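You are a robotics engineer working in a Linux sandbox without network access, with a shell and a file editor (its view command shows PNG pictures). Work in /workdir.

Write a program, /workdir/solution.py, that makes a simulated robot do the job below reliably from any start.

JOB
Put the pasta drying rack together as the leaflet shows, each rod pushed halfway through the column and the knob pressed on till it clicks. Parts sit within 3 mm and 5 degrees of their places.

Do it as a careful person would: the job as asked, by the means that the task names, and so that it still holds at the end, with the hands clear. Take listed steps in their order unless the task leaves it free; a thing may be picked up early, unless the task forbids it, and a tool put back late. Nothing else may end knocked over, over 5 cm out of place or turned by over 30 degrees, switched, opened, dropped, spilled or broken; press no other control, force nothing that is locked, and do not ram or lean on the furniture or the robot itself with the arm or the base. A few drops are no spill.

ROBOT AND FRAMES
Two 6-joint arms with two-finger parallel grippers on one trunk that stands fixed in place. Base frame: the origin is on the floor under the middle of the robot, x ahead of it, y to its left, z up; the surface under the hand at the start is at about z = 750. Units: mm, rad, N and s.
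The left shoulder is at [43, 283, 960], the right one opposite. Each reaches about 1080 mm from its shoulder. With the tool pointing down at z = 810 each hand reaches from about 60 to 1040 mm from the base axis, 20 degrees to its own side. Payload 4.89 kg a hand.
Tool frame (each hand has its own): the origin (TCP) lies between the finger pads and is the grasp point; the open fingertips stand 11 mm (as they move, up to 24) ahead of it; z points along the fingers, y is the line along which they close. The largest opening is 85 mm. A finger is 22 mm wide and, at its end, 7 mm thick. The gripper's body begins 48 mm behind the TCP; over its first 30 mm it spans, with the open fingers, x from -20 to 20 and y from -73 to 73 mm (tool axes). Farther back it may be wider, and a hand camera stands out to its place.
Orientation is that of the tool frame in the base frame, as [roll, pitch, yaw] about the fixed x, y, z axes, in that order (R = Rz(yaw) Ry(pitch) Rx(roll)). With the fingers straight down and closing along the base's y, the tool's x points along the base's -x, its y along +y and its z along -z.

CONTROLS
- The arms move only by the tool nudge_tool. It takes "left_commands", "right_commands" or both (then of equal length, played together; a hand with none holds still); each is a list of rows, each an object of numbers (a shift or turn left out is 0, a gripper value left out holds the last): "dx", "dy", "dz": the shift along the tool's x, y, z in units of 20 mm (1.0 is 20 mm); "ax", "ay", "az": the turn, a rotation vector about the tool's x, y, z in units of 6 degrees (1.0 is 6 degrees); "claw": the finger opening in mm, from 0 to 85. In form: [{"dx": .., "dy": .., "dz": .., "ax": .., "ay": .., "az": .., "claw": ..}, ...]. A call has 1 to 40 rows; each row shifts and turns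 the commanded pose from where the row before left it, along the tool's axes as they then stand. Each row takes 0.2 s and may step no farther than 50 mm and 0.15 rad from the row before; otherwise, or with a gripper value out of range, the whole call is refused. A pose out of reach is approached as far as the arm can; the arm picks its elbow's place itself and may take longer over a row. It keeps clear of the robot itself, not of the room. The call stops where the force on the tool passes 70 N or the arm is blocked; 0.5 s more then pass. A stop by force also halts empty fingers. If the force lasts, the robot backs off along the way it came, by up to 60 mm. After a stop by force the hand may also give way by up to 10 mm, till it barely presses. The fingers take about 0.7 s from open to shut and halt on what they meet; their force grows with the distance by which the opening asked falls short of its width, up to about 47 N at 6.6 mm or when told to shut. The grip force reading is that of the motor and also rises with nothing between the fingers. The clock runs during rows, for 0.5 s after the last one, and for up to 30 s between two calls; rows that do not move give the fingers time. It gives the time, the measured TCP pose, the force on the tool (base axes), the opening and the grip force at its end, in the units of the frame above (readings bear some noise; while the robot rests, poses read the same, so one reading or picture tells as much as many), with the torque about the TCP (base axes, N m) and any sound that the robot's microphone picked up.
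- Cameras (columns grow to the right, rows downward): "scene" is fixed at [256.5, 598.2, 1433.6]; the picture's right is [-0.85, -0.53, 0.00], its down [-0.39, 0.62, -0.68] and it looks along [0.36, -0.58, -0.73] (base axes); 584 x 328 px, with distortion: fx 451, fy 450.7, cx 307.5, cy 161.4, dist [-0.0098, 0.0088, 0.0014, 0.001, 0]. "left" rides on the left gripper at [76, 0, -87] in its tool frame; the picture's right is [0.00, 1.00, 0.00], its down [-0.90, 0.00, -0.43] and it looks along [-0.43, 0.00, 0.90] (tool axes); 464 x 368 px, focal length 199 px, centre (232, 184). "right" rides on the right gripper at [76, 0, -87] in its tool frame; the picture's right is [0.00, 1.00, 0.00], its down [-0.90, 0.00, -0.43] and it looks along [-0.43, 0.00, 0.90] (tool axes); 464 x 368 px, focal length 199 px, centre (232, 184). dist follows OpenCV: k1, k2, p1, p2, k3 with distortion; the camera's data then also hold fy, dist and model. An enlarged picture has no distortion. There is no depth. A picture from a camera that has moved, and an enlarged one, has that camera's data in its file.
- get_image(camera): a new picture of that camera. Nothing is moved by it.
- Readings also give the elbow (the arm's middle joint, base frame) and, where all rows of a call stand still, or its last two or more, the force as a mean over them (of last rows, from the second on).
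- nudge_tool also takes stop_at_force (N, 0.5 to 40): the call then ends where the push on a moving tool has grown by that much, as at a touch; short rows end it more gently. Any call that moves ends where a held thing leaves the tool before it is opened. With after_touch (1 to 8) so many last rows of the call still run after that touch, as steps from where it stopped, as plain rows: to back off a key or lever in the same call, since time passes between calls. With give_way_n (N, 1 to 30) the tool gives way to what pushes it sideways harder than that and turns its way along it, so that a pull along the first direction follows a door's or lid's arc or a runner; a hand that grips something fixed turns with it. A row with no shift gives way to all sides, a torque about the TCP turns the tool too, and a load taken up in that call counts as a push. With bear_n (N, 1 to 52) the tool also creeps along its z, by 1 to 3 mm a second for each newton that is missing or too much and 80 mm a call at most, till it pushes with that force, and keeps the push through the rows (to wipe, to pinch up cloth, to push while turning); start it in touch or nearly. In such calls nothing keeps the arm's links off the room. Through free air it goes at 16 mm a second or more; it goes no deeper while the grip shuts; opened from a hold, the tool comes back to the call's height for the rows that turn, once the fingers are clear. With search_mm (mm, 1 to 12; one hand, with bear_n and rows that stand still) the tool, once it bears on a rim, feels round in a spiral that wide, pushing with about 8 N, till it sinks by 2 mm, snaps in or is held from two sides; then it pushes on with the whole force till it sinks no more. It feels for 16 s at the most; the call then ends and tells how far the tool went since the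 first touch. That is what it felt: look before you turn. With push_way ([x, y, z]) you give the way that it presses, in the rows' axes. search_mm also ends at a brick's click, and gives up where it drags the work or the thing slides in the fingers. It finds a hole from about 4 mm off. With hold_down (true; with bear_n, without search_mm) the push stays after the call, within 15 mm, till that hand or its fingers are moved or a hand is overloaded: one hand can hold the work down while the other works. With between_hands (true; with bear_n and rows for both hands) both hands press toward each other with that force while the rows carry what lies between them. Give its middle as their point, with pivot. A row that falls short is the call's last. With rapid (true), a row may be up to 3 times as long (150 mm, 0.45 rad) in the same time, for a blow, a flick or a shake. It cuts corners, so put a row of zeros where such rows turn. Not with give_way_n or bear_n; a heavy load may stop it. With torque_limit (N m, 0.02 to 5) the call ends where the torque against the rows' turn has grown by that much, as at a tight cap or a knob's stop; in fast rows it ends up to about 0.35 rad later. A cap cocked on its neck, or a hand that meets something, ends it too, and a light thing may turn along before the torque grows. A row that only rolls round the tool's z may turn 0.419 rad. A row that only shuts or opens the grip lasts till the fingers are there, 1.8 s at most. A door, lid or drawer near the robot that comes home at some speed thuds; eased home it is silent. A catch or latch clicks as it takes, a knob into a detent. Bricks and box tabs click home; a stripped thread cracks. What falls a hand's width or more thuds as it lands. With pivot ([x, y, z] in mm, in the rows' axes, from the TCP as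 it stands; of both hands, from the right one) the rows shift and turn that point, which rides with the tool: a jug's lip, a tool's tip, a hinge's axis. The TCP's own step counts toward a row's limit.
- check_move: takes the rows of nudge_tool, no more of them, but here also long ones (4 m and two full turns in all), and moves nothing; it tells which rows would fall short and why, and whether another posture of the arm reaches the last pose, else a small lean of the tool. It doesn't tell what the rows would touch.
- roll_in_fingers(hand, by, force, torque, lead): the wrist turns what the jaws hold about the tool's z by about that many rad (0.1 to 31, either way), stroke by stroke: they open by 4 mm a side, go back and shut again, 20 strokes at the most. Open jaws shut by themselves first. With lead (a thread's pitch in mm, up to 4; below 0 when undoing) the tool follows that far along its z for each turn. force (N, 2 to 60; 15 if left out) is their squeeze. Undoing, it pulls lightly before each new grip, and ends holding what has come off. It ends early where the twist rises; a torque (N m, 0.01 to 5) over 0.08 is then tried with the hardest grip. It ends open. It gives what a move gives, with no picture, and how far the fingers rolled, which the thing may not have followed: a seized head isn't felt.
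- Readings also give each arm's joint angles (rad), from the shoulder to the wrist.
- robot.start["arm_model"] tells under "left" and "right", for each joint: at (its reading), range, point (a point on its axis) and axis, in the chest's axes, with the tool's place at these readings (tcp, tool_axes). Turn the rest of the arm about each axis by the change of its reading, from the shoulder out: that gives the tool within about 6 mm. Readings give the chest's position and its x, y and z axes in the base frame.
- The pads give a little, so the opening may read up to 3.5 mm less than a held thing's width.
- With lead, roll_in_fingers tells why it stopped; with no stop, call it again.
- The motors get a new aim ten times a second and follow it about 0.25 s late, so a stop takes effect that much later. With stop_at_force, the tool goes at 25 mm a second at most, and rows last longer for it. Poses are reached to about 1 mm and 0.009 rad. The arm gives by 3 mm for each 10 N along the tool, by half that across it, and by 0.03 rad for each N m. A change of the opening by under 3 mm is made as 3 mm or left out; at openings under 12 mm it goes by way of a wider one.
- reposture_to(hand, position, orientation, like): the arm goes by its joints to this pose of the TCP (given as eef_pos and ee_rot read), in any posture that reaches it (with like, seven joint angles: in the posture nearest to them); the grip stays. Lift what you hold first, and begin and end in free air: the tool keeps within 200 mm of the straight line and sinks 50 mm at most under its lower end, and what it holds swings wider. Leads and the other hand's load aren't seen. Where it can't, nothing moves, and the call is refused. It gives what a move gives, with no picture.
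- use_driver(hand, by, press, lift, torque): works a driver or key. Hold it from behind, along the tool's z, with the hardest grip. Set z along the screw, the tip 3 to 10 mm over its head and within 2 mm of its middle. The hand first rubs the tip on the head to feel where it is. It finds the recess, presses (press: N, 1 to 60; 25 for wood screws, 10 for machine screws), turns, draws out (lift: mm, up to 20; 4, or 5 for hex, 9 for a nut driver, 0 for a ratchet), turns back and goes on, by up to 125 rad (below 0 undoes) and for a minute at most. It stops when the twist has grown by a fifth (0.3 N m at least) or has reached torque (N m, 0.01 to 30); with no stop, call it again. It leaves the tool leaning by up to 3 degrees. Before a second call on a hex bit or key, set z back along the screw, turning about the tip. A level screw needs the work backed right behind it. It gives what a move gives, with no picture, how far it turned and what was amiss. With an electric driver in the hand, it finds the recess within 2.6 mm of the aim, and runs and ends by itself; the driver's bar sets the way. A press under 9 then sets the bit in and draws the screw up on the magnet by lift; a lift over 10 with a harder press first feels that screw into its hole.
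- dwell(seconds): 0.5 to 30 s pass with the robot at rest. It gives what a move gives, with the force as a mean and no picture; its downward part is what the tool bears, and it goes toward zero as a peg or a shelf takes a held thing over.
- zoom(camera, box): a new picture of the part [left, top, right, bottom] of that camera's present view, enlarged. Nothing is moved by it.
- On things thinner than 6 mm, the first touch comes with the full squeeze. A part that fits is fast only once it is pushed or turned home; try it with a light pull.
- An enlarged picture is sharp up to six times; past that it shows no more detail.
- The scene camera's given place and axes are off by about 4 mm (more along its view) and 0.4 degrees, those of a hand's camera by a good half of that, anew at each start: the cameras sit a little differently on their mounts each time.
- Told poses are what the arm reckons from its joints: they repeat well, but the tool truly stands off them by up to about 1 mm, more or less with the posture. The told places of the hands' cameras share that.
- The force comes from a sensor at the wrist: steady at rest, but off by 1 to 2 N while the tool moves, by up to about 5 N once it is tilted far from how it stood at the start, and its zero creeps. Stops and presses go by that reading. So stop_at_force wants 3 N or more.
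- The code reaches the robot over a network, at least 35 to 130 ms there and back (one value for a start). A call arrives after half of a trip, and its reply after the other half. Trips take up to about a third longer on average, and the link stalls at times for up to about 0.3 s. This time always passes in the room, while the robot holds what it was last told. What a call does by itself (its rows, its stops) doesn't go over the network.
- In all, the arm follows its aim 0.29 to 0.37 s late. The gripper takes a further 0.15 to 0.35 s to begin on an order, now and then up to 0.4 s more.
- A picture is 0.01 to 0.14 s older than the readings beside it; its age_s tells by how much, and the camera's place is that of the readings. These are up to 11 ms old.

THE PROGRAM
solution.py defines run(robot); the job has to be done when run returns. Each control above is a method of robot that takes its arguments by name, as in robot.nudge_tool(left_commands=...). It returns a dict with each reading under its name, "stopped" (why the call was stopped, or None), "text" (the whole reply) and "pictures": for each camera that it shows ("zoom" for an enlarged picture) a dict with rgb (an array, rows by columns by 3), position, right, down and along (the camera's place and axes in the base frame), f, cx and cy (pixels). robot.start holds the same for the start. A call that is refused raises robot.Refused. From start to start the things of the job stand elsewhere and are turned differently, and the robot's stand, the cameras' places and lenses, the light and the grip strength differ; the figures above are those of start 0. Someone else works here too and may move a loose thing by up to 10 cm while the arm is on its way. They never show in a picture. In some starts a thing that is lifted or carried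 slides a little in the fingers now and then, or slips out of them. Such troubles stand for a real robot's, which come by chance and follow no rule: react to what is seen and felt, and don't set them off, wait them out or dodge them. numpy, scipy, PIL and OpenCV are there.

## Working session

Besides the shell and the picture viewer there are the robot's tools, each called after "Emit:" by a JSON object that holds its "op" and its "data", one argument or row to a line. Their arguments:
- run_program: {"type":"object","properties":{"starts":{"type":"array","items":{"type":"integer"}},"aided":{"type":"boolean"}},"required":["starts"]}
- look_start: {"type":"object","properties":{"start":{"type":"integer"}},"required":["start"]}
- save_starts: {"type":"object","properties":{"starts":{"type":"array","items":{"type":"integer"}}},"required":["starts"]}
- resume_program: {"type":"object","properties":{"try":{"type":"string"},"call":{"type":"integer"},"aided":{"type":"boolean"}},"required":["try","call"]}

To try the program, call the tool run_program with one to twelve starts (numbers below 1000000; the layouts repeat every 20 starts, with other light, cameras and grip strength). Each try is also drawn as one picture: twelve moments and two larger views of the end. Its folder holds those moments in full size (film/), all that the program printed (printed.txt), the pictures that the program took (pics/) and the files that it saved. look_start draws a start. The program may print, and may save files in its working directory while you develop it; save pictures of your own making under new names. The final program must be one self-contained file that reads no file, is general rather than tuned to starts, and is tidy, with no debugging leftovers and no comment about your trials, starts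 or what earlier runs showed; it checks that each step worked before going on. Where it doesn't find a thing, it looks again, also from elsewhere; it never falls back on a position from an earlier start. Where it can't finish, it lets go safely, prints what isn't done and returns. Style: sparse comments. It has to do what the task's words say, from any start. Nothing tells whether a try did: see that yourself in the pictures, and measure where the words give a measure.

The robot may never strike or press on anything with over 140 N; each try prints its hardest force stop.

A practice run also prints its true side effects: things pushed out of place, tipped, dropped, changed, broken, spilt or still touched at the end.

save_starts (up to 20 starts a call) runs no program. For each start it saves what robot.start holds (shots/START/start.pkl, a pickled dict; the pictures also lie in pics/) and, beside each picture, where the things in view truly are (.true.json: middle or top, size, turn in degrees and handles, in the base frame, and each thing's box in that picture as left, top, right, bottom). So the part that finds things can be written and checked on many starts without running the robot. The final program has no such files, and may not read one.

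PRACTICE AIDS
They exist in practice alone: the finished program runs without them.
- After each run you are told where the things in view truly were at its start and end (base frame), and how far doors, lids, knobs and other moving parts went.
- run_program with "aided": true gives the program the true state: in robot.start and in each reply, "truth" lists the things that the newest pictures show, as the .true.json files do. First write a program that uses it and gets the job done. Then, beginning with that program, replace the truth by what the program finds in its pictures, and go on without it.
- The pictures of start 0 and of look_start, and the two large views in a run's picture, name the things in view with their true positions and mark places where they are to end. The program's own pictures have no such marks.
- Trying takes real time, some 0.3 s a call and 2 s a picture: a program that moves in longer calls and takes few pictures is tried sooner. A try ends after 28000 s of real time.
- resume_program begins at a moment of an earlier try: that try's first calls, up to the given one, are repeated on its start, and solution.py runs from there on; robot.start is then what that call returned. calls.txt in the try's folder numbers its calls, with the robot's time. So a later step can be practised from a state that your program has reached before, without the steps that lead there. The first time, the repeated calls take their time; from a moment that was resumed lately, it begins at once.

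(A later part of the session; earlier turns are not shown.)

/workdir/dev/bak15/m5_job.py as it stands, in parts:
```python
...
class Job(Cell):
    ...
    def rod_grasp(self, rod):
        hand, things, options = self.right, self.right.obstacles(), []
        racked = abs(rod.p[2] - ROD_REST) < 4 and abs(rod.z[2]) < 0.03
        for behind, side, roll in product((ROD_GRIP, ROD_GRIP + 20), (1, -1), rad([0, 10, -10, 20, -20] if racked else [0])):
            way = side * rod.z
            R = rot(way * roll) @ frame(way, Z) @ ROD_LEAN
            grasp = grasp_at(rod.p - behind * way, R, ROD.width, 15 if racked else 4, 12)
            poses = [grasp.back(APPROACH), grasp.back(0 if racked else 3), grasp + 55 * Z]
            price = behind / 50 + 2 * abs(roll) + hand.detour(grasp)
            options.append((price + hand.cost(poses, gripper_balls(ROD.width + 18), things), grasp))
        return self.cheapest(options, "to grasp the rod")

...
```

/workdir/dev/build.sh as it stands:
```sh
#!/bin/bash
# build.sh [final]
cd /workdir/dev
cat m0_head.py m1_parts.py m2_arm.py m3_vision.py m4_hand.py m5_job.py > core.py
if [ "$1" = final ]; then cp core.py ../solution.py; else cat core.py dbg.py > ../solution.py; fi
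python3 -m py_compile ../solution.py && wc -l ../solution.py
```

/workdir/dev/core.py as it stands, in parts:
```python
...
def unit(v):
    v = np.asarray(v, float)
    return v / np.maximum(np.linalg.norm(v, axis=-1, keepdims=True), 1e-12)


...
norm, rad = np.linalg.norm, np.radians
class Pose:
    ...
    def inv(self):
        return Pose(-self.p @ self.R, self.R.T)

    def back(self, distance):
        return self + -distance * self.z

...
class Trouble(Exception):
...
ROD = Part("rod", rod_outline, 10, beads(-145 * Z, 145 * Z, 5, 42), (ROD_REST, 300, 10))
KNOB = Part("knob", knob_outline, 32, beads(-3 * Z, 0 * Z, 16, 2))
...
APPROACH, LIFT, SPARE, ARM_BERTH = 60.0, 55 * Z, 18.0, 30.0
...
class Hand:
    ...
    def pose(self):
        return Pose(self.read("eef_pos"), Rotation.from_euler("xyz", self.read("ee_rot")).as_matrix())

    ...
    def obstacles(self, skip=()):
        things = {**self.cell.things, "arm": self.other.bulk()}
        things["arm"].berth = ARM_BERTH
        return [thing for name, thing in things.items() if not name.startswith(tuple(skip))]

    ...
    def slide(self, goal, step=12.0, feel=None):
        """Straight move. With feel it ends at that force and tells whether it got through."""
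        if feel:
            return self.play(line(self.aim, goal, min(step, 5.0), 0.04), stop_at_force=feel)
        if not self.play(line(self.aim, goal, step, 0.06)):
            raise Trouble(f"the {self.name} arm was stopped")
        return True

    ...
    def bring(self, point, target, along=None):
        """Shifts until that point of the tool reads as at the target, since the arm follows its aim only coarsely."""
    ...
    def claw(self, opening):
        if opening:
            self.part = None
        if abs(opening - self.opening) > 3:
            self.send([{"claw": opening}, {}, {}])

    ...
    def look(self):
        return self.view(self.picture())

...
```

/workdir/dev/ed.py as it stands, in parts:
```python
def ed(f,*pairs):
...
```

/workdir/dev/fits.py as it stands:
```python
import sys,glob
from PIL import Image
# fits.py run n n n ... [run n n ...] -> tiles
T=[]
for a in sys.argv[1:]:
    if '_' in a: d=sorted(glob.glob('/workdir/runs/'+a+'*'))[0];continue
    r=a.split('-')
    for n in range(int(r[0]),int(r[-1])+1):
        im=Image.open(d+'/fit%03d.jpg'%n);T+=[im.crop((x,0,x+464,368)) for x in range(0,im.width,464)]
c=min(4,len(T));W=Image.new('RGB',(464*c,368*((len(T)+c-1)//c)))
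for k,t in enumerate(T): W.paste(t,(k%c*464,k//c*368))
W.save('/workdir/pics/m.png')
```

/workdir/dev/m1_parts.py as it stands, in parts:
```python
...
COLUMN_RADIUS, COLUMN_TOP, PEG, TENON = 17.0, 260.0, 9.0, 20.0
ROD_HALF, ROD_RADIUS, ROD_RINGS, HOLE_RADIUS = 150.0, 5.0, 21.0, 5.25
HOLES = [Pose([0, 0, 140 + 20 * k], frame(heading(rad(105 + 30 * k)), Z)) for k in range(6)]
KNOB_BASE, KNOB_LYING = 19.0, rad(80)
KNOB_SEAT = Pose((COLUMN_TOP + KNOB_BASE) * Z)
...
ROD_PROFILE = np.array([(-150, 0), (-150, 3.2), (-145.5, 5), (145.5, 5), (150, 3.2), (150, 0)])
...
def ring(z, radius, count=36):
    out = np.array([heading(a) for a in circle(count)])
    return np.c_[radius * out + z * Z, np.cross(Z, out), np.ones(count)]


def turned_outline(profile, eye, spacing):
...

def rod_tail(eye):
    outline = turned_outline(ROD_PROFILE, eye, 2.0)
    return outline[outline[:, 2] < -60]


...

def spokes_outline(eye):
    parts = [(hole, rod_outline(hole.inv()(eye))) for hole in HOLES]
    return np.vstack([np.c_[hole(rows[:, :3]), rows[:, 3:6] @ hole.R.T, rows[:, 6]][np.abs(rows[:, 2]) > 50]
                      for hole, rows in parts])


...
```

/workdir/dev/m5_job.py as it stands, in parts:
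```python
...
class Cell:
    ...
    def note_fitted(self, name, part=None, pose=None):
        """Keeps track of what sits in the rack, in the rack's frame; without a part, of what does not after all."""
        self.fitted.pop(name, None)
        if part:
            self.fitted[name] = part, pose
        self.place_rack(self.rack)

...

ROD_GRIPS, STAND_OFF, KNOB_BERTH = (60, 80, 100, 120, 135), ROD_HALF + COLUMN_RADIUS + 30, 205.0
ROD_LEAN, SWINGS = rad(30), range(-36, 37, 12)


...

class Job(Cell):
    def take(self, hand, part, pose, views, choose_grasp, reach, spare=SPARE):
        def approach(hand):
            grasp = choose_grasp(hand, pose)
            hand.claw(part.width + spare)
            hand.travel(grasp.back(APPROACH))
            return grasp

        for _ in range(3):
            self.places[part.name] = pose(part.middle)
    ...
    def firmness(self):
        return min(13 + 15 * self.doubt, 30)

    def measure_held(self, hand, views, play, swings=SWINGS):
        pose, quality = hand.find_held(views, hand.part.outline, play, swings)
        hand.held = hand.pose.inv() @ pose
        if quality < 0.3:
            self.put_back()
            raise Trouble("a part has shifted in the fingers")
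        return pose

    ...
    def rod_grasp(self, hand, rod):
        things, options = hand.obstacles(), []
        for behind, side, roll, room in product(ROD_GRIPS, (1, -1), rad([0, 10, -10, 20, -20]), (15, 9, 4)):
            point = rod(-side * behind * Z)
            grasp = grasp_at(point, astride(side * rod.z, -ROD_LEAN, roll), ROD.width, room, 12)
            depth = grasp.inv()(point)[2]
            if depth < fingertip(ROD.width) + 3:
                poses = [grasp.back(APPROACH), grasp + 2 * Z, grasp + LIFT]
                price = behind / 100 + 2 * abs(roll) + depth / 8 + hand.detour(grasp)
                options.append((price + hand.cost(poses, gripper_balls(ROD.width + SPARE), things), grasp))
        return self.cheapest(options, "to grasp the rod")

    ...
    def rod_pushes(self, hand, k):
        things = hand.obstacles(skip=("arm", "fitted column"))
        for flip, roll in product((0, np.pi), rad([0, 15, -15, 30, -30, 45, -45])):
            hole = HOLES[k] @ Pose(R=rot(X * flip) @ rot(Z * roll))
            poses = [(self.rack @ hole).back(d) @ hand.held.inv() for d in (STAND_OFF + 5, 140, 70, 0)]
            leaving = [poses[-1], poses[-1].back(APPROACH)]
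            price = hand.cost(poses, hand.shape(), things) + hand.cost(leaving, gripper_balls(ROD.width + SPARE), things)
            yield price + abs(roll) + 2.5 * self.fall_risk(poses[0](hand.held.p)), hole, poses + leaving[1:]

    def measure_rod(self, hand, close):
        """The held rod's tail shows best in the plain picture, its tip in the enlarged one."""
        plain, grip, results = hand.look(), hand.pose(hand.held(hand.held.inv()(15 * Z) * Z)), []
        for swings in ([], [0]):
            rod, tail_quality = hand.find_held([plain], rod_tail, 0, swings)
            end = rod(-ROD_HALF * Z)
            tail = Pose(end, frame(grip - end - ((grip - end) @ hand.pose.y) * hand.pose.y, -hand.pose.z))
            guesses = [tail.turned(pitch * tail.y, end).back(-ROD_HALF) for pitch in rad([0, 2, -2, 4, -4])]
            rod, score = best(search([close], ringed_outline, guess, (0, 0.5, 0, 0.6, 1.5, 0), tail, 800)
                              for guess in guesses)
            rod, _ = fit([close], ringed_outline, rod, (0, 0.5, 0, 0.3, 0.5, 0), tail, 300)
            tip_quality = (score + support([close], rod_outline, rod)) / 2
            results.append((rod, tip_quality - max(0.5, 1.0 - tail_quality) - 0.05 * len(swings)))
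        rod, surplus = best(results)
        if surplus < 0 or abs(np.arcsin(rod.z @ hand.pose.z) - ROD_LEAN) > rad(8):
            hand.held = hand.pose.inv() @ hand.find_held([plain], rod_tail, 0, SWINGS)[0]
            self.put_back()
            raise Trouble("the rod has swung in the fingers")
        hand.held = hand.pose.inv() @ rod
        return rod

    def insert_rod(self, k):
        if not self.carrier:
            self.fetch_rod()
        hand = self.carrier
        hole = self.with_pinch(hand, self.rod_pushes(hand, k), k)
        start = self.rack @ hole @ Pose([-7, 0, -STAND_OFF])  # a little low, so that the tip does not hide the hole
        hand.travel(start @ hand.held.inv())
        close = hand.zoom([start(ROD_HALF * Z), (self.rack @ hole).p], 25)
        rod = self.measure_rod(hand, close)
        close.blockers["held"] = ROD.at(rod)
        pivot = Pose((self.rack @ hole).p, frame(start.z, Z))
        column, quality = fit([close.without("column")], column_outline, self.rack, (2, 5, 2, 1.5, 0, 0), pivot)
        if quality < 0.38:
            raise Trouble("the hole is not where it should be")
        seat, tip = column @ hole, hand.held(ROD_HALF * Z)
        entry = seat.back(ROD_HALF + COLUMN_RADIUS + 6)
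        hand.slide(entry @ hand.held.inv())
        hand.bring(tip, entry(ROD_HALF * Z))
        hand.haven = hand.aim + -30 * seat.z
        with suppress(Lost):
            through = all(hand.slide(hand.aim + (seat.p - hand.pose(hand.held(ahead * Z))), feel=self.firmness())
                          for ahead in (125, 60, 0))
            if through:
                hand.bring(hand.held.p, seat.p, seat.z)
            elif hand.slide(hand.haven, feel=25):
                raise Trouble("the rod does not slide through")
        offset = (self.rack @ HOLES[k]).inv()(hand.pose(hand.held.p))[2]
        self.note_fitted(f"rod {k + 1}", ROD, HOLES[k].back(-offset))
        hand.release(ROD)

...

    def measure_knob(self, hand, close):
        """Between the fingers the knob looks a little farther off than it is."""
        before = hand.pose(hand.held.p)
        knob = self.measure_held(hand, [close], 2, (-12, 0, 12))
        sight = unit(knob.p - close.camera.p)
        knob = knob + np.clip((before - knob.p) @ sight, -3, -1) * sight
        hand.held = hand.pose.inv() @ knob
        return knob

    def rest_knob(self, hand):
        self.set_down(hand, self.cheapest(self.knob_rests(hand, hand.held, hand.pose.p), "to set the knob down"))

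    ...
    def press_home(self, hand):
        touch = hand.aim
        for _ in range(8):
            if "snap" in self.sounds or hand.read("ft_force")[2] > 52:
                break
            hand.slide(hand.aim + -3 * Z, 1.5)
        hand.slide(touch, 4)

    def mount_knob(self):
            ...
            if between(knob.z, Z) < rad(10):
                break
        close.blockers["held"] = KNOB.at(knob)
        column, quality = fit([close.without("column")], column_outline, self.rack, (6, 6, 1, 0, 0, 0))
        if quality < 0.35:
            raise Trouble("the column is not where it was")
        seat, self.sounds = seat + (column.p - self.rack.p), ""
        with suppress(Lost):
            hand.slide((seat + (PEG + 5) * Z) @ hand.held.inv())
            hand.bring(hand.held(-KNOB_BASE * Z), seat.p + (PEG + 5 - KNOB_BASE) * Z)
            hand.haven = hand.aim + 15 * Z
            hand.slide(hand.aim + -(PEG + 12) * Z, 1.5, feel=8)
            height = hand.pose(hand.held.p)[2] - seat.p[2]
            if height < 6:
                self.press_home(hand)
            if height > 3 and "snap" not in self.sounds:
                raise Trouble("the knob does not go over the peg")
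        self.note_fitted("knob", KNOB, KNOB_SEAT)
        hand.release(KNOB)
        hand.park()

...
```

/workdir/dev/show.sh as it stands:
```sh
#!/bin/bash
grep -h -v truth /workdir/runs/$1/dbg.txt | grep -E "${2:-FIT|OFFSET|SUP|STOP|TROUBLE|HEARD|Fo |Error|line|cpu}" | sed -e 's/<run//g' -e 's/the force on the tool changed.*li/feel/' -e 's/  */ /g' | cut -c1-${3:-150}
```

```bash
cd /workdir/dev; grep -B36 -A22 'rod has swung' /workdir/runs/023_start83/dbg.txt | sed -e 's/the force on the tool changed.*//' -e 's/  */ /g' | cut -c1-170; python3 fits.py 023_start83 37 38 40-41
```

```text
74 t=177 R travel<approach<take n=20 [473.5, -110.7, 838.0] F [0.1, -0.4, 0.5] w 27.6 
 FIT 34 take<fetch<fetch_rod rod q=0.98 d [-0.4 -0.6 -0.1 -0. 0. 0.1] at [ 567.9 -132.5 774.4] z [-0.976, 0.218, 0.001]
 FIT 35 take<fetch<fetch_rod rod q=0.95 d [ 0.2 -0. 0.2 0. 0. 0. ] at [ 567.7 -132.5 774.6] z [-0.976, 0.218, 0.001]
76 t=179 R slide<take<fetch n=4 [482.4, -113.2, 819.8] F [-0.9, -0.4, 0.7] w 27.6 
77 t=182 R slide<take<fetch n=11 [503.3, -117.8, 785.5] F [-0.5, -0.7, 1.1] w 27.6 
78 t=184 R claw<take<fetch n=3 [503.2, -118.1, 785.6] F [-0.1, -2.3, 0.9] w 9.6 
79 t=186 R slide<take<fetch n=9 [503.1, -118.2, 840.4] F [-0.2, -0.3, -0.3] w 9.6 
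80 t=188 L claw<unsteady<steady n=3 [470.4, 179.3, 1044.3] F [2.8, 0.5, 1.1] w 49.6 
81 t=190 L slide<unsteady<steady n=7 [475.3, 144.8, 1092.8] F [2.3, 1.3, 0.5] w 49.6 
82 t=199 L travel<steady<with_pinch n=40 [488.0, 206.9, 1108.5] F [1.2, 0.6, 1.0] w 49.6 
83 t=202 L travel<steady<with_pinch n=9 [501.8, 213.2, 1093.7] F [0.8, 1.3, 0.2] w 49.6 
 FIT 36 steady<with_pinch<insert_rod column q=0.83 d [ 0. 0.2 0.1 0. -0. 0. ] at [469.1 187.1 774.1] z [-0.0, 0.0, 1.0]
85 t=204 L slide<steady<with_pinch n=5 [487.9, 201.5, 1067.2] F [0.9, 1.2, 0.1] w 49.6 
86 t=206 L slide<steady<with_pinch n=8 [475.4, 192.0, 1045.1] F [1.3, 1.3, 0.4] w 49.6 
87 t=208 L claw<steady<with_pinch n=3 [475.4, 192.0, 1045.2] F [1.3, 1.1, 0.7] w 34.0 
88 t=214 R travel<insert_rod<thread_rod n=19 [250.0, 37.0, 936.1] F [2.3, -8.0, 1.5] w 10.4 Fo [0.8, 4.3, 3.8] 
 FIT 37 find_held<measure_rod<insert_rod q=0.20 d [ 0.2 -0.3 1.6 0. -0.2 0. ] at [304.8 69.4 924.3] z [0.853, 0.521, -0.013]
 FIT 38 measure_rod<insert_rod<thread_rod ringed q=0.18 d [ 0. 0. 0. -0. 0.4 -0. ] at [304. 70.3 917.5] z [0.848, 0.526, -0.058]
 SUP measure_rod<insert_rod<thread_rod rod q=0.18
 FIT 39 find_held<measure_rod<insert_rod q=0.20 d [ 0.2 -0.3 1.6 0. -0.2 0. ] at [304.8 69.4 924.3] z [0.853, 0.521, -0.013]
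 FIT 40 find_held<measure_rod<insert_rod q=0.27 d [-0. -0.1 1.2 -0. 0.3 -0. ] at [308.8 71. 915.3] z [0.843, 0.506, -0.185]
 FIT 41 measure_rod<insert_rod<thread_rod ringed q=0.25 d [ 0. -0. -0. 0. -0. -0.] at [308.4 73.6 921.3] z [0.841, 0.521, -0.145]
 SUP measure_rod<insert_rod<thread_rod rod q=0.25
 FIT 42 find_held<measure_rod<insert_rod q=0.20 d [ 0.2 -0.3 1.6 0. -0.2 0. ] at [304.8 69.4 924.3] z [0.853, 0.521, -0.013]
 FIT 43 find_held<measure_rod<insert_rod q=0.22 d [-5.1 -0.1 -0.7 0. 0.2 -0. ] at [312.9 77.4 989.4] z [0.647, 0.427, 0.631]
 FIT 44 find_held<measure_rod<insert_rod q=0.26 d [-2.5 -0.2 -0.6 -0. 1.1 -0. ] at [313.1 76.3 970.6] z [0.816, 0.512, 0.269]
 FIT 45 find_held<measure_rod<insert_rod q=0.26 d [-0.2 -0.1 1.1 -0. 0.3 -0. ] at [315.3 77.3 947.7] z [0.848, 0.523, 0.089]
 FIT 46 find_held<measure_rod<insert_rod q=0.27 d [-0. -0.1 1.2 -0. 0.3 -0. ] at [308.8 71. 915.3] z [0.843, 0.506, -0.185]
 FIT 47 find_held<measure_rod<insert_rod q=0.33 d [-3.6 0. 3.4 0. 0.5 0. ] at [302.8 67.5 901.3] z [0.794, 0.466, -0.39]
 FIT 48 find_held<measure_rod<insert_rod q=0.46 d [0.4 0.1 1.9 0. 0.4 0. ] at [305.3 68.7 886. ] z [0.712, 0.407, -0.572]
 FIT 49 find_held<measure_rod<insert_rod q=0.17 d [-0.4 -0.6 1. -0. -0.1 -0. ] at [316.2 72.9 880.4] z [0.763, 0.443, -0.471]
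91 t=221 R travel<set_down<put_back n=20 [510.8, -104.8, 988.4] F [-0.4, -0.1, 0.2] w 9.2 Fo [0.6, 4.2, 3.4] 
92 t=223 R slide<set_down<put_back n=40 [508.9, -105.0, 977.7] F [-1.7, -0.3, 2.4] w 9.2 STOP stopped in row 5 (right hand): 
93 t=224 R slide<set_down<put_back n=40 [509.1, -105.4, 977.8] F [-1.6, -0.1, 1.9] w 9.2 STOP stopped in row 3 (right hand): 
94 t=226 R claw<release<set_down n=3 [509.8, -105.4, 977.3] F [-0.6, -0.1, 0.1] w 27.6 
95 t=228 R slide<release<set_down n=7 [481.3, -101.4, 1029.4] F [0.0, -0.3, -0.2] w 27.6 
 TROUBLE ('the rod has swung in the fingers',) measure_rod<insert_rod<thread_rod
96 t=230 L claw<unsteady<back_out n=3 [474.9, 193.9, 1045.5] F [1.2, 1.0, -0.1] w 49.6 
97 t=232 L slide<unsteady<back_out n=7 [502.0, 213.3, 1093.6] F [0.8, 1.2, -0.8] w 49.6 
98 t=236 R travel<peer<locate n=13 [606.8, -174.0, 1096.8] F [0.0, 0.1, 0.1] w 27.6 
99 t=238 R claw<peer<locate n=3 [606.8, -174.0, 1096.8] F [-0.1, 0.2, 0.0] w 85.2 
 SPOT 100 rod [(0.96, 542, -248, 167), (0.96, 551, -209, 167), (0.95, 534, -287, 167), (0.95, 560, -170, 167), (0.95, 501, -100, 173), (0.55, 635, -244, 77), (0.51, 469, 
 FIT 50 study_rod<locate<fetch rod q=0.86 d [10.6 -1. -4.5 -0.6 0. -0. ] at [ 505.8 -102.2 785.5] z [-0.992, 0.123, 0.001]
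 SUP study_rod<locate<fetch r q=0.99
102 t=242 R travel<peer<settle_height n=11 [531.1, -294.7, 998.3] F [1.5, 1.2, 2.1] w 85.2 
 FIT 51 settle_height<study_rod<locate rod q=0.70 d [-7. 0.3 -3.9 0. 6.2 -0. ] at [ 509.7 -102.1 778.5] z [-0.987, 0.117, 0.108]
104 t=245 R claw<approach<take n=3 [531.1, -294.7, 998.3] F [1.5, 1.3, 2.0] w 28.4 
105 t=249 R travel<approach<take n=16 [400.9, -89.2, 853.8] F [0.1, -0.7, 0.5] w 28.4 
 FIT 52 take<fetch<fetch_rod rod q=0.63 d [ 0. -0.5 0.2 -0. 0.1 0. ] at [ 509.6 -102.6 778.5] z [-0.987, 0.116, 0.109]
 FIT 53 take<fetch<fetch_rod rod q=0.95 d [-0.4 -0.1 2.3 0. -0. 0. ] at [ 507.3 -102.4 778.4] z [-0.987, 0.116, 0.109]
107 t=251 R slide<take<fetch n=4 [409.2, -90.5, 835.1] F [-0.3, -0.6, 0.0] w 28.4 
108 t=254 R slide<take<fetch n=11 [425.8, -93.0, 799.9] F [-0.3, -0.2, 0.6] w 28.4 
109 t=256 R claw<take<fetch n=3 [426.2, -92.3, 799.6] F [0.0, -0.5, 0.3] w 9.6 
110 t=259 R slide<take<fetch n=9 [426.2, -92.2, 854.5] F [-0.3, 0.1, 0.4] w 9.6 
111 t=261 L travel<steady<with_pinch n=6 [502.0, 213.3, 1093.6] F [0.7, 1.1, -0.6] w 49.6 
 FIT 54 steady<with_pinch<insert_rod column q=0.75 d [-12.6 -1.1 -0.1 -0. -0. -0.1] at [470.3 199.8 773.9] z [0.0, 0.0, 1.0]
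113 t=263 L slide<steady<with_pinch n=5 [489.1, 214.5, 1066.6] F [1.2, 1.6, 0.2] w 49.6 
114 t=265 L slide<steady<with_pinch n=8 [476.4, 205.2, 1044.3] F [1.1, 1.8, 0.1] w 49.6 
115 t=267 L claw<steady<with_pinch n=3 [476.2, 204.8, 1044.4] F [1.2, 1.7, -0.1] w 33.6 
```

View /workdir/pics/m.png

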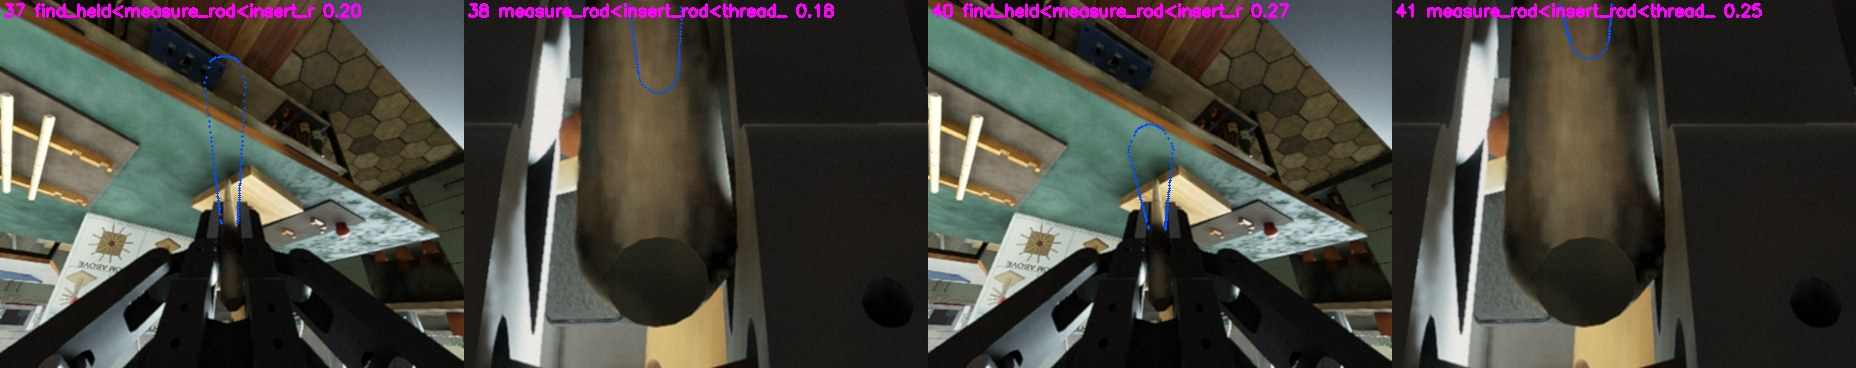

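```bash
cd /workdir/dev; f() { sed -e 's/stopped in row \([0-9]*\).*/r\1/' -e 's/  */ /g' | cut -c1-150; }; echo == 79; grep -E 'insert_column<stand|find_held<measure_held<insert_column.*q=0.[5-9]|seated|study_foot' /workdir/runs/023_start79/dbg.txt | f | head -32; echo == 82;  grep -E 'insert_column<stand|find_held<measure_held<insert_column.*q=0.[5-9]|seated<inspect<stand' /workdir/runs/023_start82/dbg.txt | f | head -16; echo == 80; grep -B26 'does not slide' /workdir/runs/023_start80/dbg.txt | f
```

```text
== 79
 FIT 3 study_foot<locate<find_rack foot q=1.00 d [ 2.5 -1.8 0. -0. 0. 0.2] at [561.6 -70.7 774. ] z [-0.0, 0.0, 1.0]
23 t=52 L travel<insert_column<stand_column n=31 [557.9, -65.9, 921.4] F [-1.7, -0.1, -1.2] w 33.2 
 FIT 10 find_held<measure_held<insert_column column q=0.62 d [ 0.3 -0. 0.6 -0.6 0. -0.3] at [562.2 -71.3 827.7] z [-0.008, 0.012, 1.0]
 FIT 13 find_held<measure_held<insert_column column q=0.67 d [ 0.1 -0.2 0.7 -1.2 0.2 -0.6] at [562. -71.3 828. ] z [-0.009, 0.017, 1.0]
 FIT 14 find_held<measure_held<insert_column column q=0.69 d [ 0.2 -0.1 0.7 -1.1 0. -0.5] at [562.2 -71.4 827.8] z [-0.009, 0.014, 1.0]
 FIT 15 find_held<measure_held<insert_column column q=0.64 d [ 1. 0.5 1.6 2.4 -1.4 -0.3] at [561.8 -71. 827.8] z [-0.002, 0.004, 1.0]
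 FIT 18 insert_column<stand_column<attempt foot q=0.97 d [-0.2 -0. 0. 0. 0. 0.2] at [561.8 -70.6 774. ] z [-0.0, 0.0, 1.0]
27 t=59 L slide<insert_column<stand_column n=5 [558.3, -66.1, 894.0] F [-1.4, 0.3, -0.6] w 33.2 Fo [3.2, 2.5, 0.6] 
28 t=62 L slide<insert_column<stand_column n=18 [557.5, -65.4, 885.9] F [-1.8, 0.3, 1.5] w 33.2 Fo [3.2, 2.4, 0.6] STOP r9
29 t=63 L slide<insert_column<stand_column n=3 [557.5, -66.0, 893.4] F [-1.5, 0.6, -1.4] w 33.2 
30 t=64 L slide<insert_column<stand_column n=3 [557.5, -66.4, 893.6] F [-1.2, 0.1, -1.5] w 33.2 
31 t=67 L slide<insert_column<stand_column n=18 [557.6, -66.2, 885.8] F [-0.8, -0.4, 0.8] w 33.2 Fo [3.1, 2.6, 0.4] STOP r9
32 t=68 L slide<insert_column<stand_column n=3 [557.6, -66.1, 893.7] F [-1.2, 0.1, -1.2] w 33.2 Fo [3.2, 2.5, 0.4] 
33 t=70 L slide<insert_column<stand_column n=4 [558.2, -66.1, 893.5] F [-1.4, 0.5, -0.7] w 33.2 
34 t=72 L slide<insert_column<stand_column n=18 [557.7, -66.0, 885.9] F [-1.3, -0.3, 0.8] w 33.2 Fo [3.2, 2.6, 0.6] STOP r10
35 t=74 L slide<insert_column<stand_column n=3 [557.9, -65.9, 893.2] F [-1.1, 0.8, -1.4] w 33.2 Fo [3.1, 2.7, 0.6] 
36 t=75 L slide<insert_column<stand_column n=3 [560.2, -65.9, 893.6] F [-1.4, 0.6, -1.5] w 33.2 Fo [3.2, 2.8, 0.8] 
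38 t=80 L slide<insert_column<stand_column n=18 [560.4, -66.0, 865.9] F [-1.4, -0.2, 0.5] w 33.2 Fo [3.2, 2.8, 0.3] STOP r18
 FIT 19 seated<inspect<stand_column column q=0.77 d [-1.2 -2.2 -1.1 -0.4 0.2 -0.7] at [561.7 -68.2 772.9] z [0.001, -0.008, 1.0]
 FIT 124 seated<inspect<fit_knob knob q=0.90 d [-4.2 -1.8 -2.5 -1.6 3.9 0. ] at [ 564.6 -67.1 1050.5] z [-0.047, -0.056, 0.997]
== 82
23 t=56 L travel<insert_column<stand_column n=29 [693.7, -65.1, 922.8] F [0.3, 1.7, -0.7] w 33.2 
 FIT 10 find_held<measure_held<insert_column column q=0.83 d [ 0.1 -0.1 0.3 -1. 0. -0.6] at [701.3 -67.7 829.6] z [-0.015, 0.005, 1.0]
 FIT 13 find_held<measure_held<insert_column column q=0.82 d [-0.2 0.3 -0.5 -0.3 0.4 -1.2] at [701.4 -67.7 829.5] z [-0.015, 0.005, 1.0]
 FIT 14 find_held<measure_held<insert_column column q=0.82 d [ 0.1 0. -0.1 -0.7 0.1 -0.4] at [701.3 -67.7 829.5] z [-0.015, 0.005, 1.0]
 FIT 15 find_held<measure_held<insert_column column q=0.80 d [ 3.1 -0. -3.4 0.1 -5.2 -0.3] at [701.6 -67.8 829.5] z [-0.016, 0.005, 1.0]
 FIT 18 insert_column<stand_column<attempt foot q=1.00 d [-0.7 1.4 0. 0. -0. -0.1] at [699.3 -67.6 774. ] z [-0.0, 0.0, 1.0]
27 t=63 L slide<insert_column<stand_column n=5 [692.7, -64.9, 894.3] F [-0.2, 1.5, -1.5] w 33.2 
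29 t=68 L slide<insert_column<stand_column n=18 [692.1, -65.3, 866.5] F [-0.3, 1.8, 18.8] w 33.2 
 FIT 19 seated<inspect<stand_column column q=0.91 d [ 0. -0.6 -0.5 0. 0.1 -0. ] at [698. -67.2 773.5] z [-0.001, -0.002, 1.0]
== 80
 FIT 171 rod_offset<inspect<centre_rod r q=0.92 d [-0.2 0.4 -0. -0.4 -0.3 0. ] at [634.3 86.1 991.9] z [0.854, 0.52, -0.004]
 OFFSET 5 0.4 inspect<centre_rod<thread_rod
392 t=689 R travel<peer<locate n=15 [638.0, -178.1, 1096.5] F [0.5, -0.1, -0.2] w 85.3 
 SPOT 393 rod [(0.94, 579, -277, 0), (0.67, 667, -205, 90), (0.67, 489, -203, 90)]
 FIT 172 study_rod<locate<fetch rod q=0.99 d [-0. 1.1 -0.5 -0.1 -0. 0. ] at [ 579. -278.6 775.2] z [1.0, 0.007, 0.001]
395 t=692 R claw<approach<take n=3 [638.0, -178.0, 1096.4] F [0.8, -0.1, 0.1] w 28.1 
396 t=696 R travel<approach<take n=16 [482.9, -279.0, 839.3] F [-0.1, 0.3, -0.8] w 28.1 
 FIT 173 take<fetch<fetch_rod rod q=0.85 d [0.7 0.3 1.2 0. 0.1 0.1] at [ 579.6 -278.2 776.2] z [1.0, 0.008, -0.002]
 FIT 174 take<fetch<fetch_rod rod q=0.68 d [ 0.2 -0. -0. 0. -0. -0. ] at [ 579.6 -278.2 776.4] z [1.0, 0.008, -0.002]
398 t=698 R slide<take<fetch n=4 [493.9, -278.7, 822.7] F [-0.1, 0.3, -0.7] w 28.1 
399 t=700 R slide<take<fetch n=11 [513.1, -278.7, 788.1] F [-0.4, 0.6, -1.0] w 28.1 
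400 t=702 R claw<take<fetch n=3 [513.1, -278.7, 788.1] F [-0.5, 0.2, -0.5] w 9.7 
401 t=705 R slide<take<fetch n=9 [513.0, -278.7, 843.2] F [0.0, -0.1, -1.0] w 9.7 
402 t=712 R travel<insert_rod<thread_rod n=21 [511.1, -148.5, 1019.2] F [0.3, -0.5, -1.2] w 9.7 
 FIT 175 find_held<measure_rod<insert_rod q=0.86 d [ 0.3 -0. 0.3 0. 0.5 0. ] at [ 541.5 -91.5 1004.6] z [0.471, 0.882, -0.006]
 FIT 176 measure_rod<insert_rod<thread_rod ringed q=0.76 d [0. 0. 0. 0. 0. 0.] at [ 541.7 -91.6 1005.9] z [0.472, 0.882, 0.003]
 SUP measure_rod<insert_rod<thread_rod rod q=1.00
 FIT 177 find_held<measure_rod<insert_rod q=0.86 d [ 0.3 -0. 0.3 0. 0.5 0. ] at [ 541.5 -91.5 1004.6] z [0.471, 0.882, -0.006]
 FIT 178 find_held<measure_rod<insert_rod q=0.85 d [0.4 0. 0.2 0. 0.5 0. ] at [ 541.5 -91.5 1005. ] z [0.471, 0.882, -0.002]
 FIT 179 measure_rod<insert_rod<thread_rod ringed q=0.76 d [0. 0. 0. 0. 0. 0.] at [ 541.7 -91.6 1005.9] z [0.472, 0.882, 0.003]
 SUP measure_rod<insert_rod<thread_rod rod q=1.00
 FIT 180 insert_rod<thread_rod<attempt column q=0.73 d [ 0.6 -1. -0.3 -0.1 0. 0. ] at [633.6 83.4 774.6] z [0.0, -0.0, 1.0]
405 t=714 R slide<insert_rod<thread_rod n=5 [522.3, -125.4, 1028.3] F [0.0, -0.2, -1.3] w 9.7 
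406 t=716 R slide<bring<insert_rod n=3 [522.1, -126.2, 1027.4] F [0.0, -0.2, -1.5] w 9.7 
407 t=717 R slide<insert_rod<thread_rod n=12 [527.3, -115.2, 1027.2] F [-0.2, -0.5, -1.6] w 9.7 STOP r5
408 t=720 R slide<insert_rod<thread_rod n=11 [506.9, -153.3, 1028.3] F [-0.2, 0.0, -1.2] w 9.7 
 TROUBLE ('the rod does not slide through',) insert_rod<thread_rod<attempt
```

```bash
cd /workdir/dev; f() { sed -e 's/stopped in row \([0-9]*\).*/r\1/' -e 's/  */ /g' -e 's/ d \[[^]]*\]//' | cut -c1-130; }; for s in 78 82; do echo == $s; grep -B22 -A8 'rod has swung' /workdir/runs/023_start$s/dbg.txt | f | grep -v SUP; done
```

```text
== 78
171 t=411 L claw<steady<with_pinch n=3 [769.3, 120.1, 1046.6] F [-1.5, 0.7, -1.0] w 34.0 
172 t=420 R travel<insert_rod<thread_rod n=33 [533.3, 236.8, 995.1] F [-3.3, -2.7, -1.2] w 9.2 
 FIT 74 find_held<measure_rod<insert_rod q=0.17 at [594.7 213.9 987.3] z [0.884, -0.467, 0.009]
 FIT 75 measure_rod<insert_rod<thread_rod ringed q=0.30 at [595.8 216.1 983.3] z [0.892, -0.452, -0.018]
 FIT 76 find_held<measure_rod<insert_rod q=0.17 at [594.7 213.9 987.3] z [0.884, -0.467, 0.009]
 FIT 77 find_held<measure_rod<insert_rod q=0.43 at [622.9 209.8 978.4] z [0.919, -0.387, -0.078]
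 FIT 78 measure_rod<insert_rod<thread_rod ringed q=0.26 at [620.3 203.2 983.8] z [0.902, -0.43, -0.041]
 FIT 79 find_held<measure_rod<insert_rod q=0.17 at [594.7 213.9 987.3] z [0.884, -0.467, 0.009]
 FIT 80 find_held<measure_rod<insert_rod q=0.24 at [ 571.5 188.9 1020.4] z [0.589, -0.719, 0.368]
 FIT 81 find_held<measure_rod<insert_rod q=0.28 at [ 576.8 190.9 1015.7] z [0.656, -0.688, 0.31]
 FIT 82 find_held<measure_rod<insert_rod q=0.30 at [ 586.6 197.1 1005.7] z [0.734, -0.639, 0.231]
 FIT 83 find_held<measure_rod<insert_rod q=0.43 at [622.9 209.8 978.4] z [0.919, -0.387, -0.078]
 FIT 84 find_held<measure_rod<insert_rod q=0.21 at [599.9 225.3 973.5] z [0.946, -0.228, -0.23]
 FIT 85 find_held<measure_rod<insert_rod q=0.22 at [619.6 229.2 962.7] z [0.927, -0.061, -0.37]
 FIT 86 find_held<measure_rod<insert_rod q=0.30 at [608. 230.4 968.3] z [0.935, -0.098, -0.341]
175 t=429 R travel<set_down<put_back n=30 [647.6, -209.4, 876.6] F [-3.0, -1.5, -0.3] w 9.2 
176 t=433 R slide<set_down<put_back n=18 [646.9, -209.7, 802.2] F [-5.0, -2.2, 4.4] w 9.2 
177 t=436 R slide<set_down<put_back n=9 [646.2, -209.4, 785.0] F [-4.1, -1.7, 2.9] w 9.2 
178 t=438 R claw<release<set_down n=3 [646.3, -209.3, 783.8] F [-4.0, -2.0, 2.3] w 27.6 
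179 t=440 R slide<release<set_down n=8 [616.8, -208.5, 835.1] F [-2.2, -2.0, -0.9] w 27.6 
 TROUBLE ('the rod has swung in the fingers',) measure_rod<insert_rod<thread_rod
180 t=442 L claw<unsteady<back_out n=3 [768.7, 120.0, 1045.8] F [-1.2, 0.6, -1.0] w 50.0 
181 t=444 L slide<unsteady<back_out n=7 [755.1, 136.5, 1102.2] F [-1.2, 0.2, -1.3] w 50.0 
182 t=449 R travel<peer<locate n=20 [739.7, -270.5, 1095.8] F [0.2, 0.2, 0.0] w 27.6 
183 t=451 R claw<peer<locate n=3 [739.7, -270.5, 1095.8] F [0.2, 0.5, -0.4] w 85.2 
 SPOT 184 rod [(0.96, 713, -248, -1), (0.96, 719, -208, -1), (0.59, 804, -190, 88), (0.58, 626, -152, 88), (0.44, 600, -251, 3), (
 FIT 87 study_rod<locate<fetch rod q=0.90 at [ 719.2 -210.4 774.6] z [1.0, -0.019, 0.0]
186 t=454 R claw<approach<take n=3 [739.7, -270.5, 1095.8] F [-0.1, 0.7, -0.2] w 28.0 
187 t=459 R travel<approach<take n=21 [620.6, -207.8, 837.3] F [-2.6, -2.1, 0.3] w 28.0 
== 82
128 t=292 R slide<take<fetch n=9 [559.2, -435.2, 840.1] F [-0.9, 0.4, -2.0] w 9.7 
129 t=299 R travel<insert_rod<thread_rod n=22 [618.8, -319.3, 978.6] F [-0.6, -0.4, 0.3] w 9.7 
 FIT 58 find_held<measure_rod<insert_rod q=0.62 at [ 639.6 -253.3 963.5] z [0.297, 0.945, -0.136]
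 FIT 59 measure_rod<insert_rod<thread_rod ringed q=1.00 at [ 639.3 -254.2 957.6] z [0.295, 0.939, -0.175]
 FIT 60 find_held<measure_rod<insert_rod q=0.62 at [ 639.6 -253.3 963.5] z [0.297, 0.945, -0.136]
 FIT 61 find_held<measure_rod<insert_rod q=0.62 at [ 639.4 -253.9 962. ] z [0.296, 0.943, -0.149]
 FIT 62 measure_rod<insert_rod<thread_rod ringed q=1.00 at [ 639.3 -254.2 957.6] z [0.295, 0.939, -0.175]
 FIT 63 find_held<measure_rod<insert_rod q=0.62 at [ 639.6 -253.3 963.5] z [0.297, 0.945, -0.136]
 FIT 64 find_held<measure_rod<insert_rod q=0.35 at [ 635.5 -264.4 1026.8] z [0.247, 0.785, 0.568]
 FIT 65 find_held<measure_rod<insert_rod q=0.41 at [ 643. -245. 1012.4] z [0.282, 0.897, 0.34]
 FIT 66 find_held<measure_rod<insert_rod q=0.47 at [ 640.7 -250.4 981. ] z [0.3, 0.954, -0.001]
 FIT 67 find_held<measure_rod<insert_rod q=0.62 at [ 639.4 -253.9 962. ] z [0.296, 0.943, -0.149]
 FIT 68 find_held<measure_rod<insert_rod q=0.75 at [ 638.9 -255.4 958.2] z [0.294, 0.938, -0.182]
 FIT 69 find_held<measure_rod<insert_rod q=0.54 at [ 639.3 -252.3 936. ] z [0.257, 0.82, -0.511]
 FIT 70 find_held<measure_rod<insert_rod q=0.74 at [ 644.7 -236.2 932.2] z [0.251, 0.801, -0.543]
132 t=306 R travel<set_down<put_back n=22 [558.6, -435.4, 887.2] F [-0.7, 0.4, -1.0] w 9.7 
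133 t=311 R slide<set_down<put_back n=20 [558.5, -435.3, 801.1] F [-2.5, 0.0, 0.8] w 9.7 
134 t=314 R slide<set_down<put_back n=9 [558.4, -435.4, 785.9] F [-1.8, -0.1, 1.9] w 9.7 
135 t=316 R claw<release<set_down n=3 [558.6, -435.4, 784.0] F [-0.2, 0.0, -0.9] w 28.1 
136 t=318 R slide<release<set_down n=8 [528.9, -435.5, 836.1] F [-1.1, -0.2, -1.6] w 28.1 
 TROUBLE ('the rod has swung in the fingers',) measure_rod<insert_rod<thread_rod
137 t=320 L claw<unsteady<back_out n=3 [699.5, -59.5, 1044.1] F [-0.5, -0.1, -0.4] w 49.7 
138 t=322 L slide<unsteady<back_out n=8 [707.5, -26.2, 1095.3] F [-0.6, 0.2, -0.7] w 49.7 
139 t=326 R travel<peer<locate n=16 [667.1, -475.7, 1095.6] F [0.0, -0.9, -0.3] w 28.1 
140 t=328 R claw<peer<locate n=3 [667.3, -475.6, 1096.3] F [-0.1, -0.7, -0.2] w 85.3 
 SPOT 141 rod [(0.96, 625, -433, 1), (0.96, 628, -513, 1), (0.95, 627, -473, 1), (0.6, 714, -415, 91), (0.59, 536, -447, 91), (0.4
 FIT 71 study_rod<locate<fetch rod q=0.99 at [ 625.8 -434. 774.1] z [1.0, 0.028, -0.0]
143 t=332 R claw<approach<take n=3 [667.3, -475.6, 1096.3] F [-0.2, -0.6, -0.4] w 27.5 
144 t=336 R travel<approach<take n=17 [528.4, -436.6, 836.9] F [0.2, 0.4, -0.5] w 27.5 
```

```bash
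cd /workdir/dev; python3 fits.py 023_start78 73-75
```

```text
(no output)
```

View /workdir/pics/m.png

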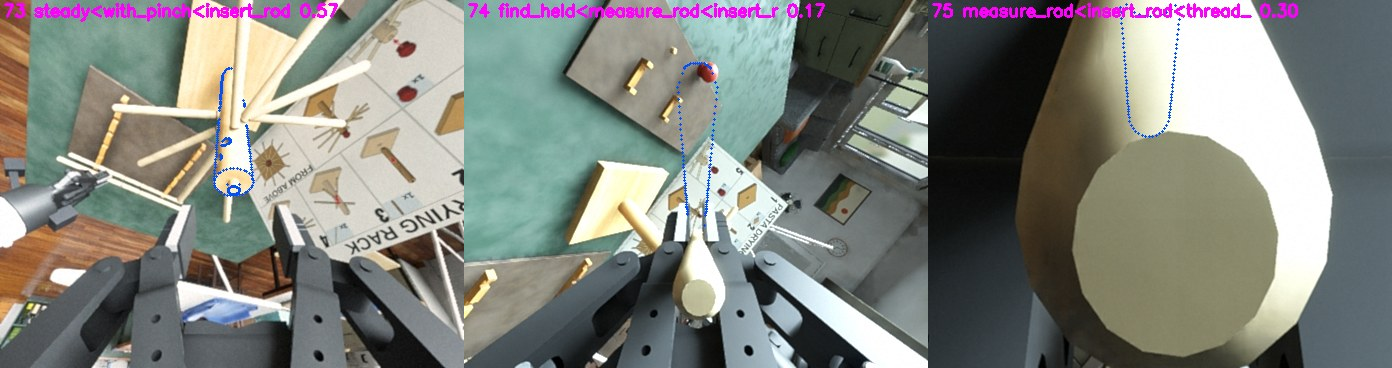

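```bash
cd /workdir/dev; python3 - <<'EOF'
from ed import ed
ed('m1_parts.py',
('def rod_tail(eye):','def spokes_outline(eye):'),
'''def ringed_outline(eye, spacing=4.0):
    rings = np.vstack([ring(side * ROD_RINGS, ROD_RADIUS) for side in (-1, 1)])
    return np.vstack([turned_outline(ROD_PROFILE, eye, spacing), rings[unit(rings[:, :2]) @ unit(eye[:2]) > 0.5]])


def rod_tail(eye):
    outline = ringed_outline(eye, 2.0)
    return outline[norm(outline[:, :3] - eye, axis=1) < 125]


''')
ed('m5_job.py',
'''ROD_GRIPS, STAND_OFF, KNOB_BERTH = (60, 80, 100, 120, 135), ROD_HALF + COLUMN_RADIUS + 30, 205.0
ROD_LEAN, SWINGS = rad(30), range(-36, 37, 12)
''','''ROD_GRIPS, LAST_STROKE, STAND_OFF = (0, 30, 60, 80, 100, 120, 135), 60.0, ROD_HALF + COLUMN_RADIUS + 30
ROD_LEAN, SWINGS, KNOB_BERTH = rad(30), range(-36, 37, 12), 205.0
''',
'''class Job(Cell):
''','''def grip_along(held):
    return held.inv()(15 * Z)[2]


class Job(Cell):
''',
"price = behind / 100 + 2 * abs(roll)","price = behind / 50 + 2 * abs(roll)",
'''        things = hand.obstacles(skip=("arm", "fitted column"))
''','''        things = hand.obstacles(skip=("arm", "fitted column"))
        stages = np.linspace(STAND_OFF + 5, max(LAST_STROKE + grip_along(hand.held), 0), 4)
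''',
"for d in (STAND_OFF + 5, 140, 70, 0)]","for d in stages]",
'''        plain, grip, results = hand.look(), hand.pose(hand.held(hand.held.inv()(15 * Z) * Z)), []
''','''        plain, grip, results = hand.look(), hand.pose(hand.held(grip_along(hand.held) * Z)), []
        nearest = max(grip_along(hand.held) - 90, -ROD_HALF)
''',
"end = rod(-ROD_HALF * Z)","end = rod(nearest * Z)",
"end).back(-ROD_HALF) for pitch","end).back(nearest) for pitch",
('''        hand.haven = hand.aim + -30 * seat.z
''','''        offset = (self.rack @ HOLES[k]).inv()'''),
'''        hand.haven = hand.aim + -30 * seat.z
        with suppress(Lost):
            self.push_rod(hand, seat)
''',
'''    def insert_rod(self, k):
''','''    def push_rod(self, hand, seat):
        """A rod is carried at its balance point if possible, so the fingers move back along it for the last stroke."""
        def advance(short):
            return hand.slide(hand.aim + (seat.p - hand.pose(hand.held(short * Z))), feel=self.firmness())

        if not (advance(125) and advance(LAST_STROKE)):
            if hand.slide(hand.haven, feel=25):
                raise Trouble("the rod does not slide through")
            return
        rod, lacking = hand.pose @ hand.held, LAST_STROKE + grip_along(hand.held)
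        if lacking > 5:
            hand.claw(ROD.width + SPARE)
            hand.slide(hand.aim + -lacking * seat.z)
            hand.claw(0)
            hand.held = hand.pose.inv() @ rod
        if advance(0):
            hand.bring(hand.held.p, seat.p, seat.z)

    def insert_rod(self, k):
''',
('    def measure_knob(self, hand, close):','    def rest_knob('),
'''    def measure_knob(self, hand, close):
        """Between the fingers the knob looks a little farther off than it is, and from above its tilt does not show."""
        before = hand.pose @ hand.held
        sight = unit(before.p - close.camera.p)
        from_above = before.z @ sight < -0.6
        knob = self.measure_held(hand, [close], 2, [0] if from_above else [-12, 0, 12])
        knob = Pose(knob.p + np.clip((before.p - knob.p) @ sight, -3, -1) * sight, before.R if from_above else knob.R)
        hand.held = hand.pose.inv() @ knob
        return knob

''',
('''            hand.slide((seat + (PEG + 5) * Z) @ hand.held.inv())
''','''        self.note_fitted("knob", KNOB, KNOB_SEAT)'''),
'''            for shift in (0, 3, -3, 6, -6):
                above = seat + (shift * unit(tool.x * [1, 1, 0]) + (PEG + 5) * Z)
                hand.slide(above @ hand.held.inv())
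                hand.bring(hand.held(-KNOB_BASE * Z), above(-KNOB_BASE * Z))
                hand.haven = hand.aim + 15 * Z
                hand.slide(hand.aim + -(PEG + 12) * Z, 1.5, feel=8)
                height = hand.pose(hand.held.p)[2] - seat.p[2]
                if height < 6:
                    self.press_home(hand)
                if height < 3 or "snap" in self.sounds:
                    break
                hand.slide(hand.haven)
            else:
                raise Trouble("the knob does not go over the peg")
''')
EOF
cat ed.py; ./build.sh; python3 lint.py; grep -n "def insert_rod" -A26 m5_job.py | tail -10; sed -n '/def mount_knob/,/def push_knob/p' m5_job.py | tail -26
```

```text
def ed(f,*pairs):
    s=open('/workdir/dev/'+f).read()
    for a,b in zip(pairs[::2],pairs[1::2]):
        if isinstance(a,tuple):
            i=s.index(a[0]);j=s.index(a[1],i) if a[1] else len(s);s=s[:i]+b+s[j:]
        else:
            assert s.count(a)==1,(s.count(a),a);s=s.replace(a,b)
    open('/workdir/dev/'+f,'w').write(s)
1964 ../solution.py
unused misses pose
unused find_bars scan
unused find_bars low
unused find_bars high
unused route swerve
unused peer sights
unused survey top
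unused study_foot wood
unused study_knob sight
unused turning_grasp wanted
longest line 136
574-        hand.bring(tip, entry(ROD_HALF * Z))
575-        hand.haven = hand.aim + -30 * seat.z
576-        with suppress(Lost):
577-            self.push_rod(hand, seat)
578-        offset = (self.rack @ HOLES[k]).inv()(hand.pose(hand.held.p))[2]
579-        self.note_fitted(f"rod {k + 1}", ROD, HOLES[k].back(-offset))
580-        hand.release(ROD)
581-
582-    def rod_offset(self, k, hand):
583-        """How far the rod's middle lies from the column's, along the hole; None where it is not seen there."""
                break
        close.blockers["held"] = KNOB.at(knob)
        column, quality = fit([close.without("column")], column_outline, self.rack, (6, 6, 1, 0, 0, 0))
        if quality < 0.35:
            raise Trouble("the column is not where it was")
        seat, self.sounds = seat + (column.p - self.rack.p), ""
        with suppress(Lost):
            for shift in (0, 3, -3, 6, -6):
                above = seat + (shift * unit(tool.x * [1, 1, 0]) + (PEG + 5) * Z)
                hand.slide(above @ hand.held.inv())
                hand.bring(hand.held(-KNOB_BASE * Z), above(-KNOB_BASE * Z))
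                hand.haven = hand.aim + 15 * Z
                hand.slide(hand.aim + -(PEG + 12) * Z, 1.5, feel=8)
                height = hand.pose(hand.held.p)[2] - seat.p[2]
                if height < 6:
                    self.press_home(hand)
                if height < 3 or "snap" in self.sounds:
                    break
                hand.slide(hand.haven)
            else:
                raise Trouble("the knob does not go over the peg")
        self.note_fitted("knob", KNOB, KNOB_SEAT)
        hand.release(KNOB)
        hand.park()

    def push_knob(self):
```

```bash
cd /workdir/dev; python3 - <<'EOF'
from ed import ed
ed('m5_job.py',
'''            hand.slide(hand.aim + -lacking * seat.z)
            hand.claw(0)
            hand.held = hand.pose.inv() @ rod
''','''            free = hand.slide(hand.aim + -lacking * seat.z, feel=8)
            hand.held = hand.pose.inv() @ rod
            if not free:
                return
            hand.claw(0)
''')
EOF
./build.sh
```

```text
1966 ../solution.py
```

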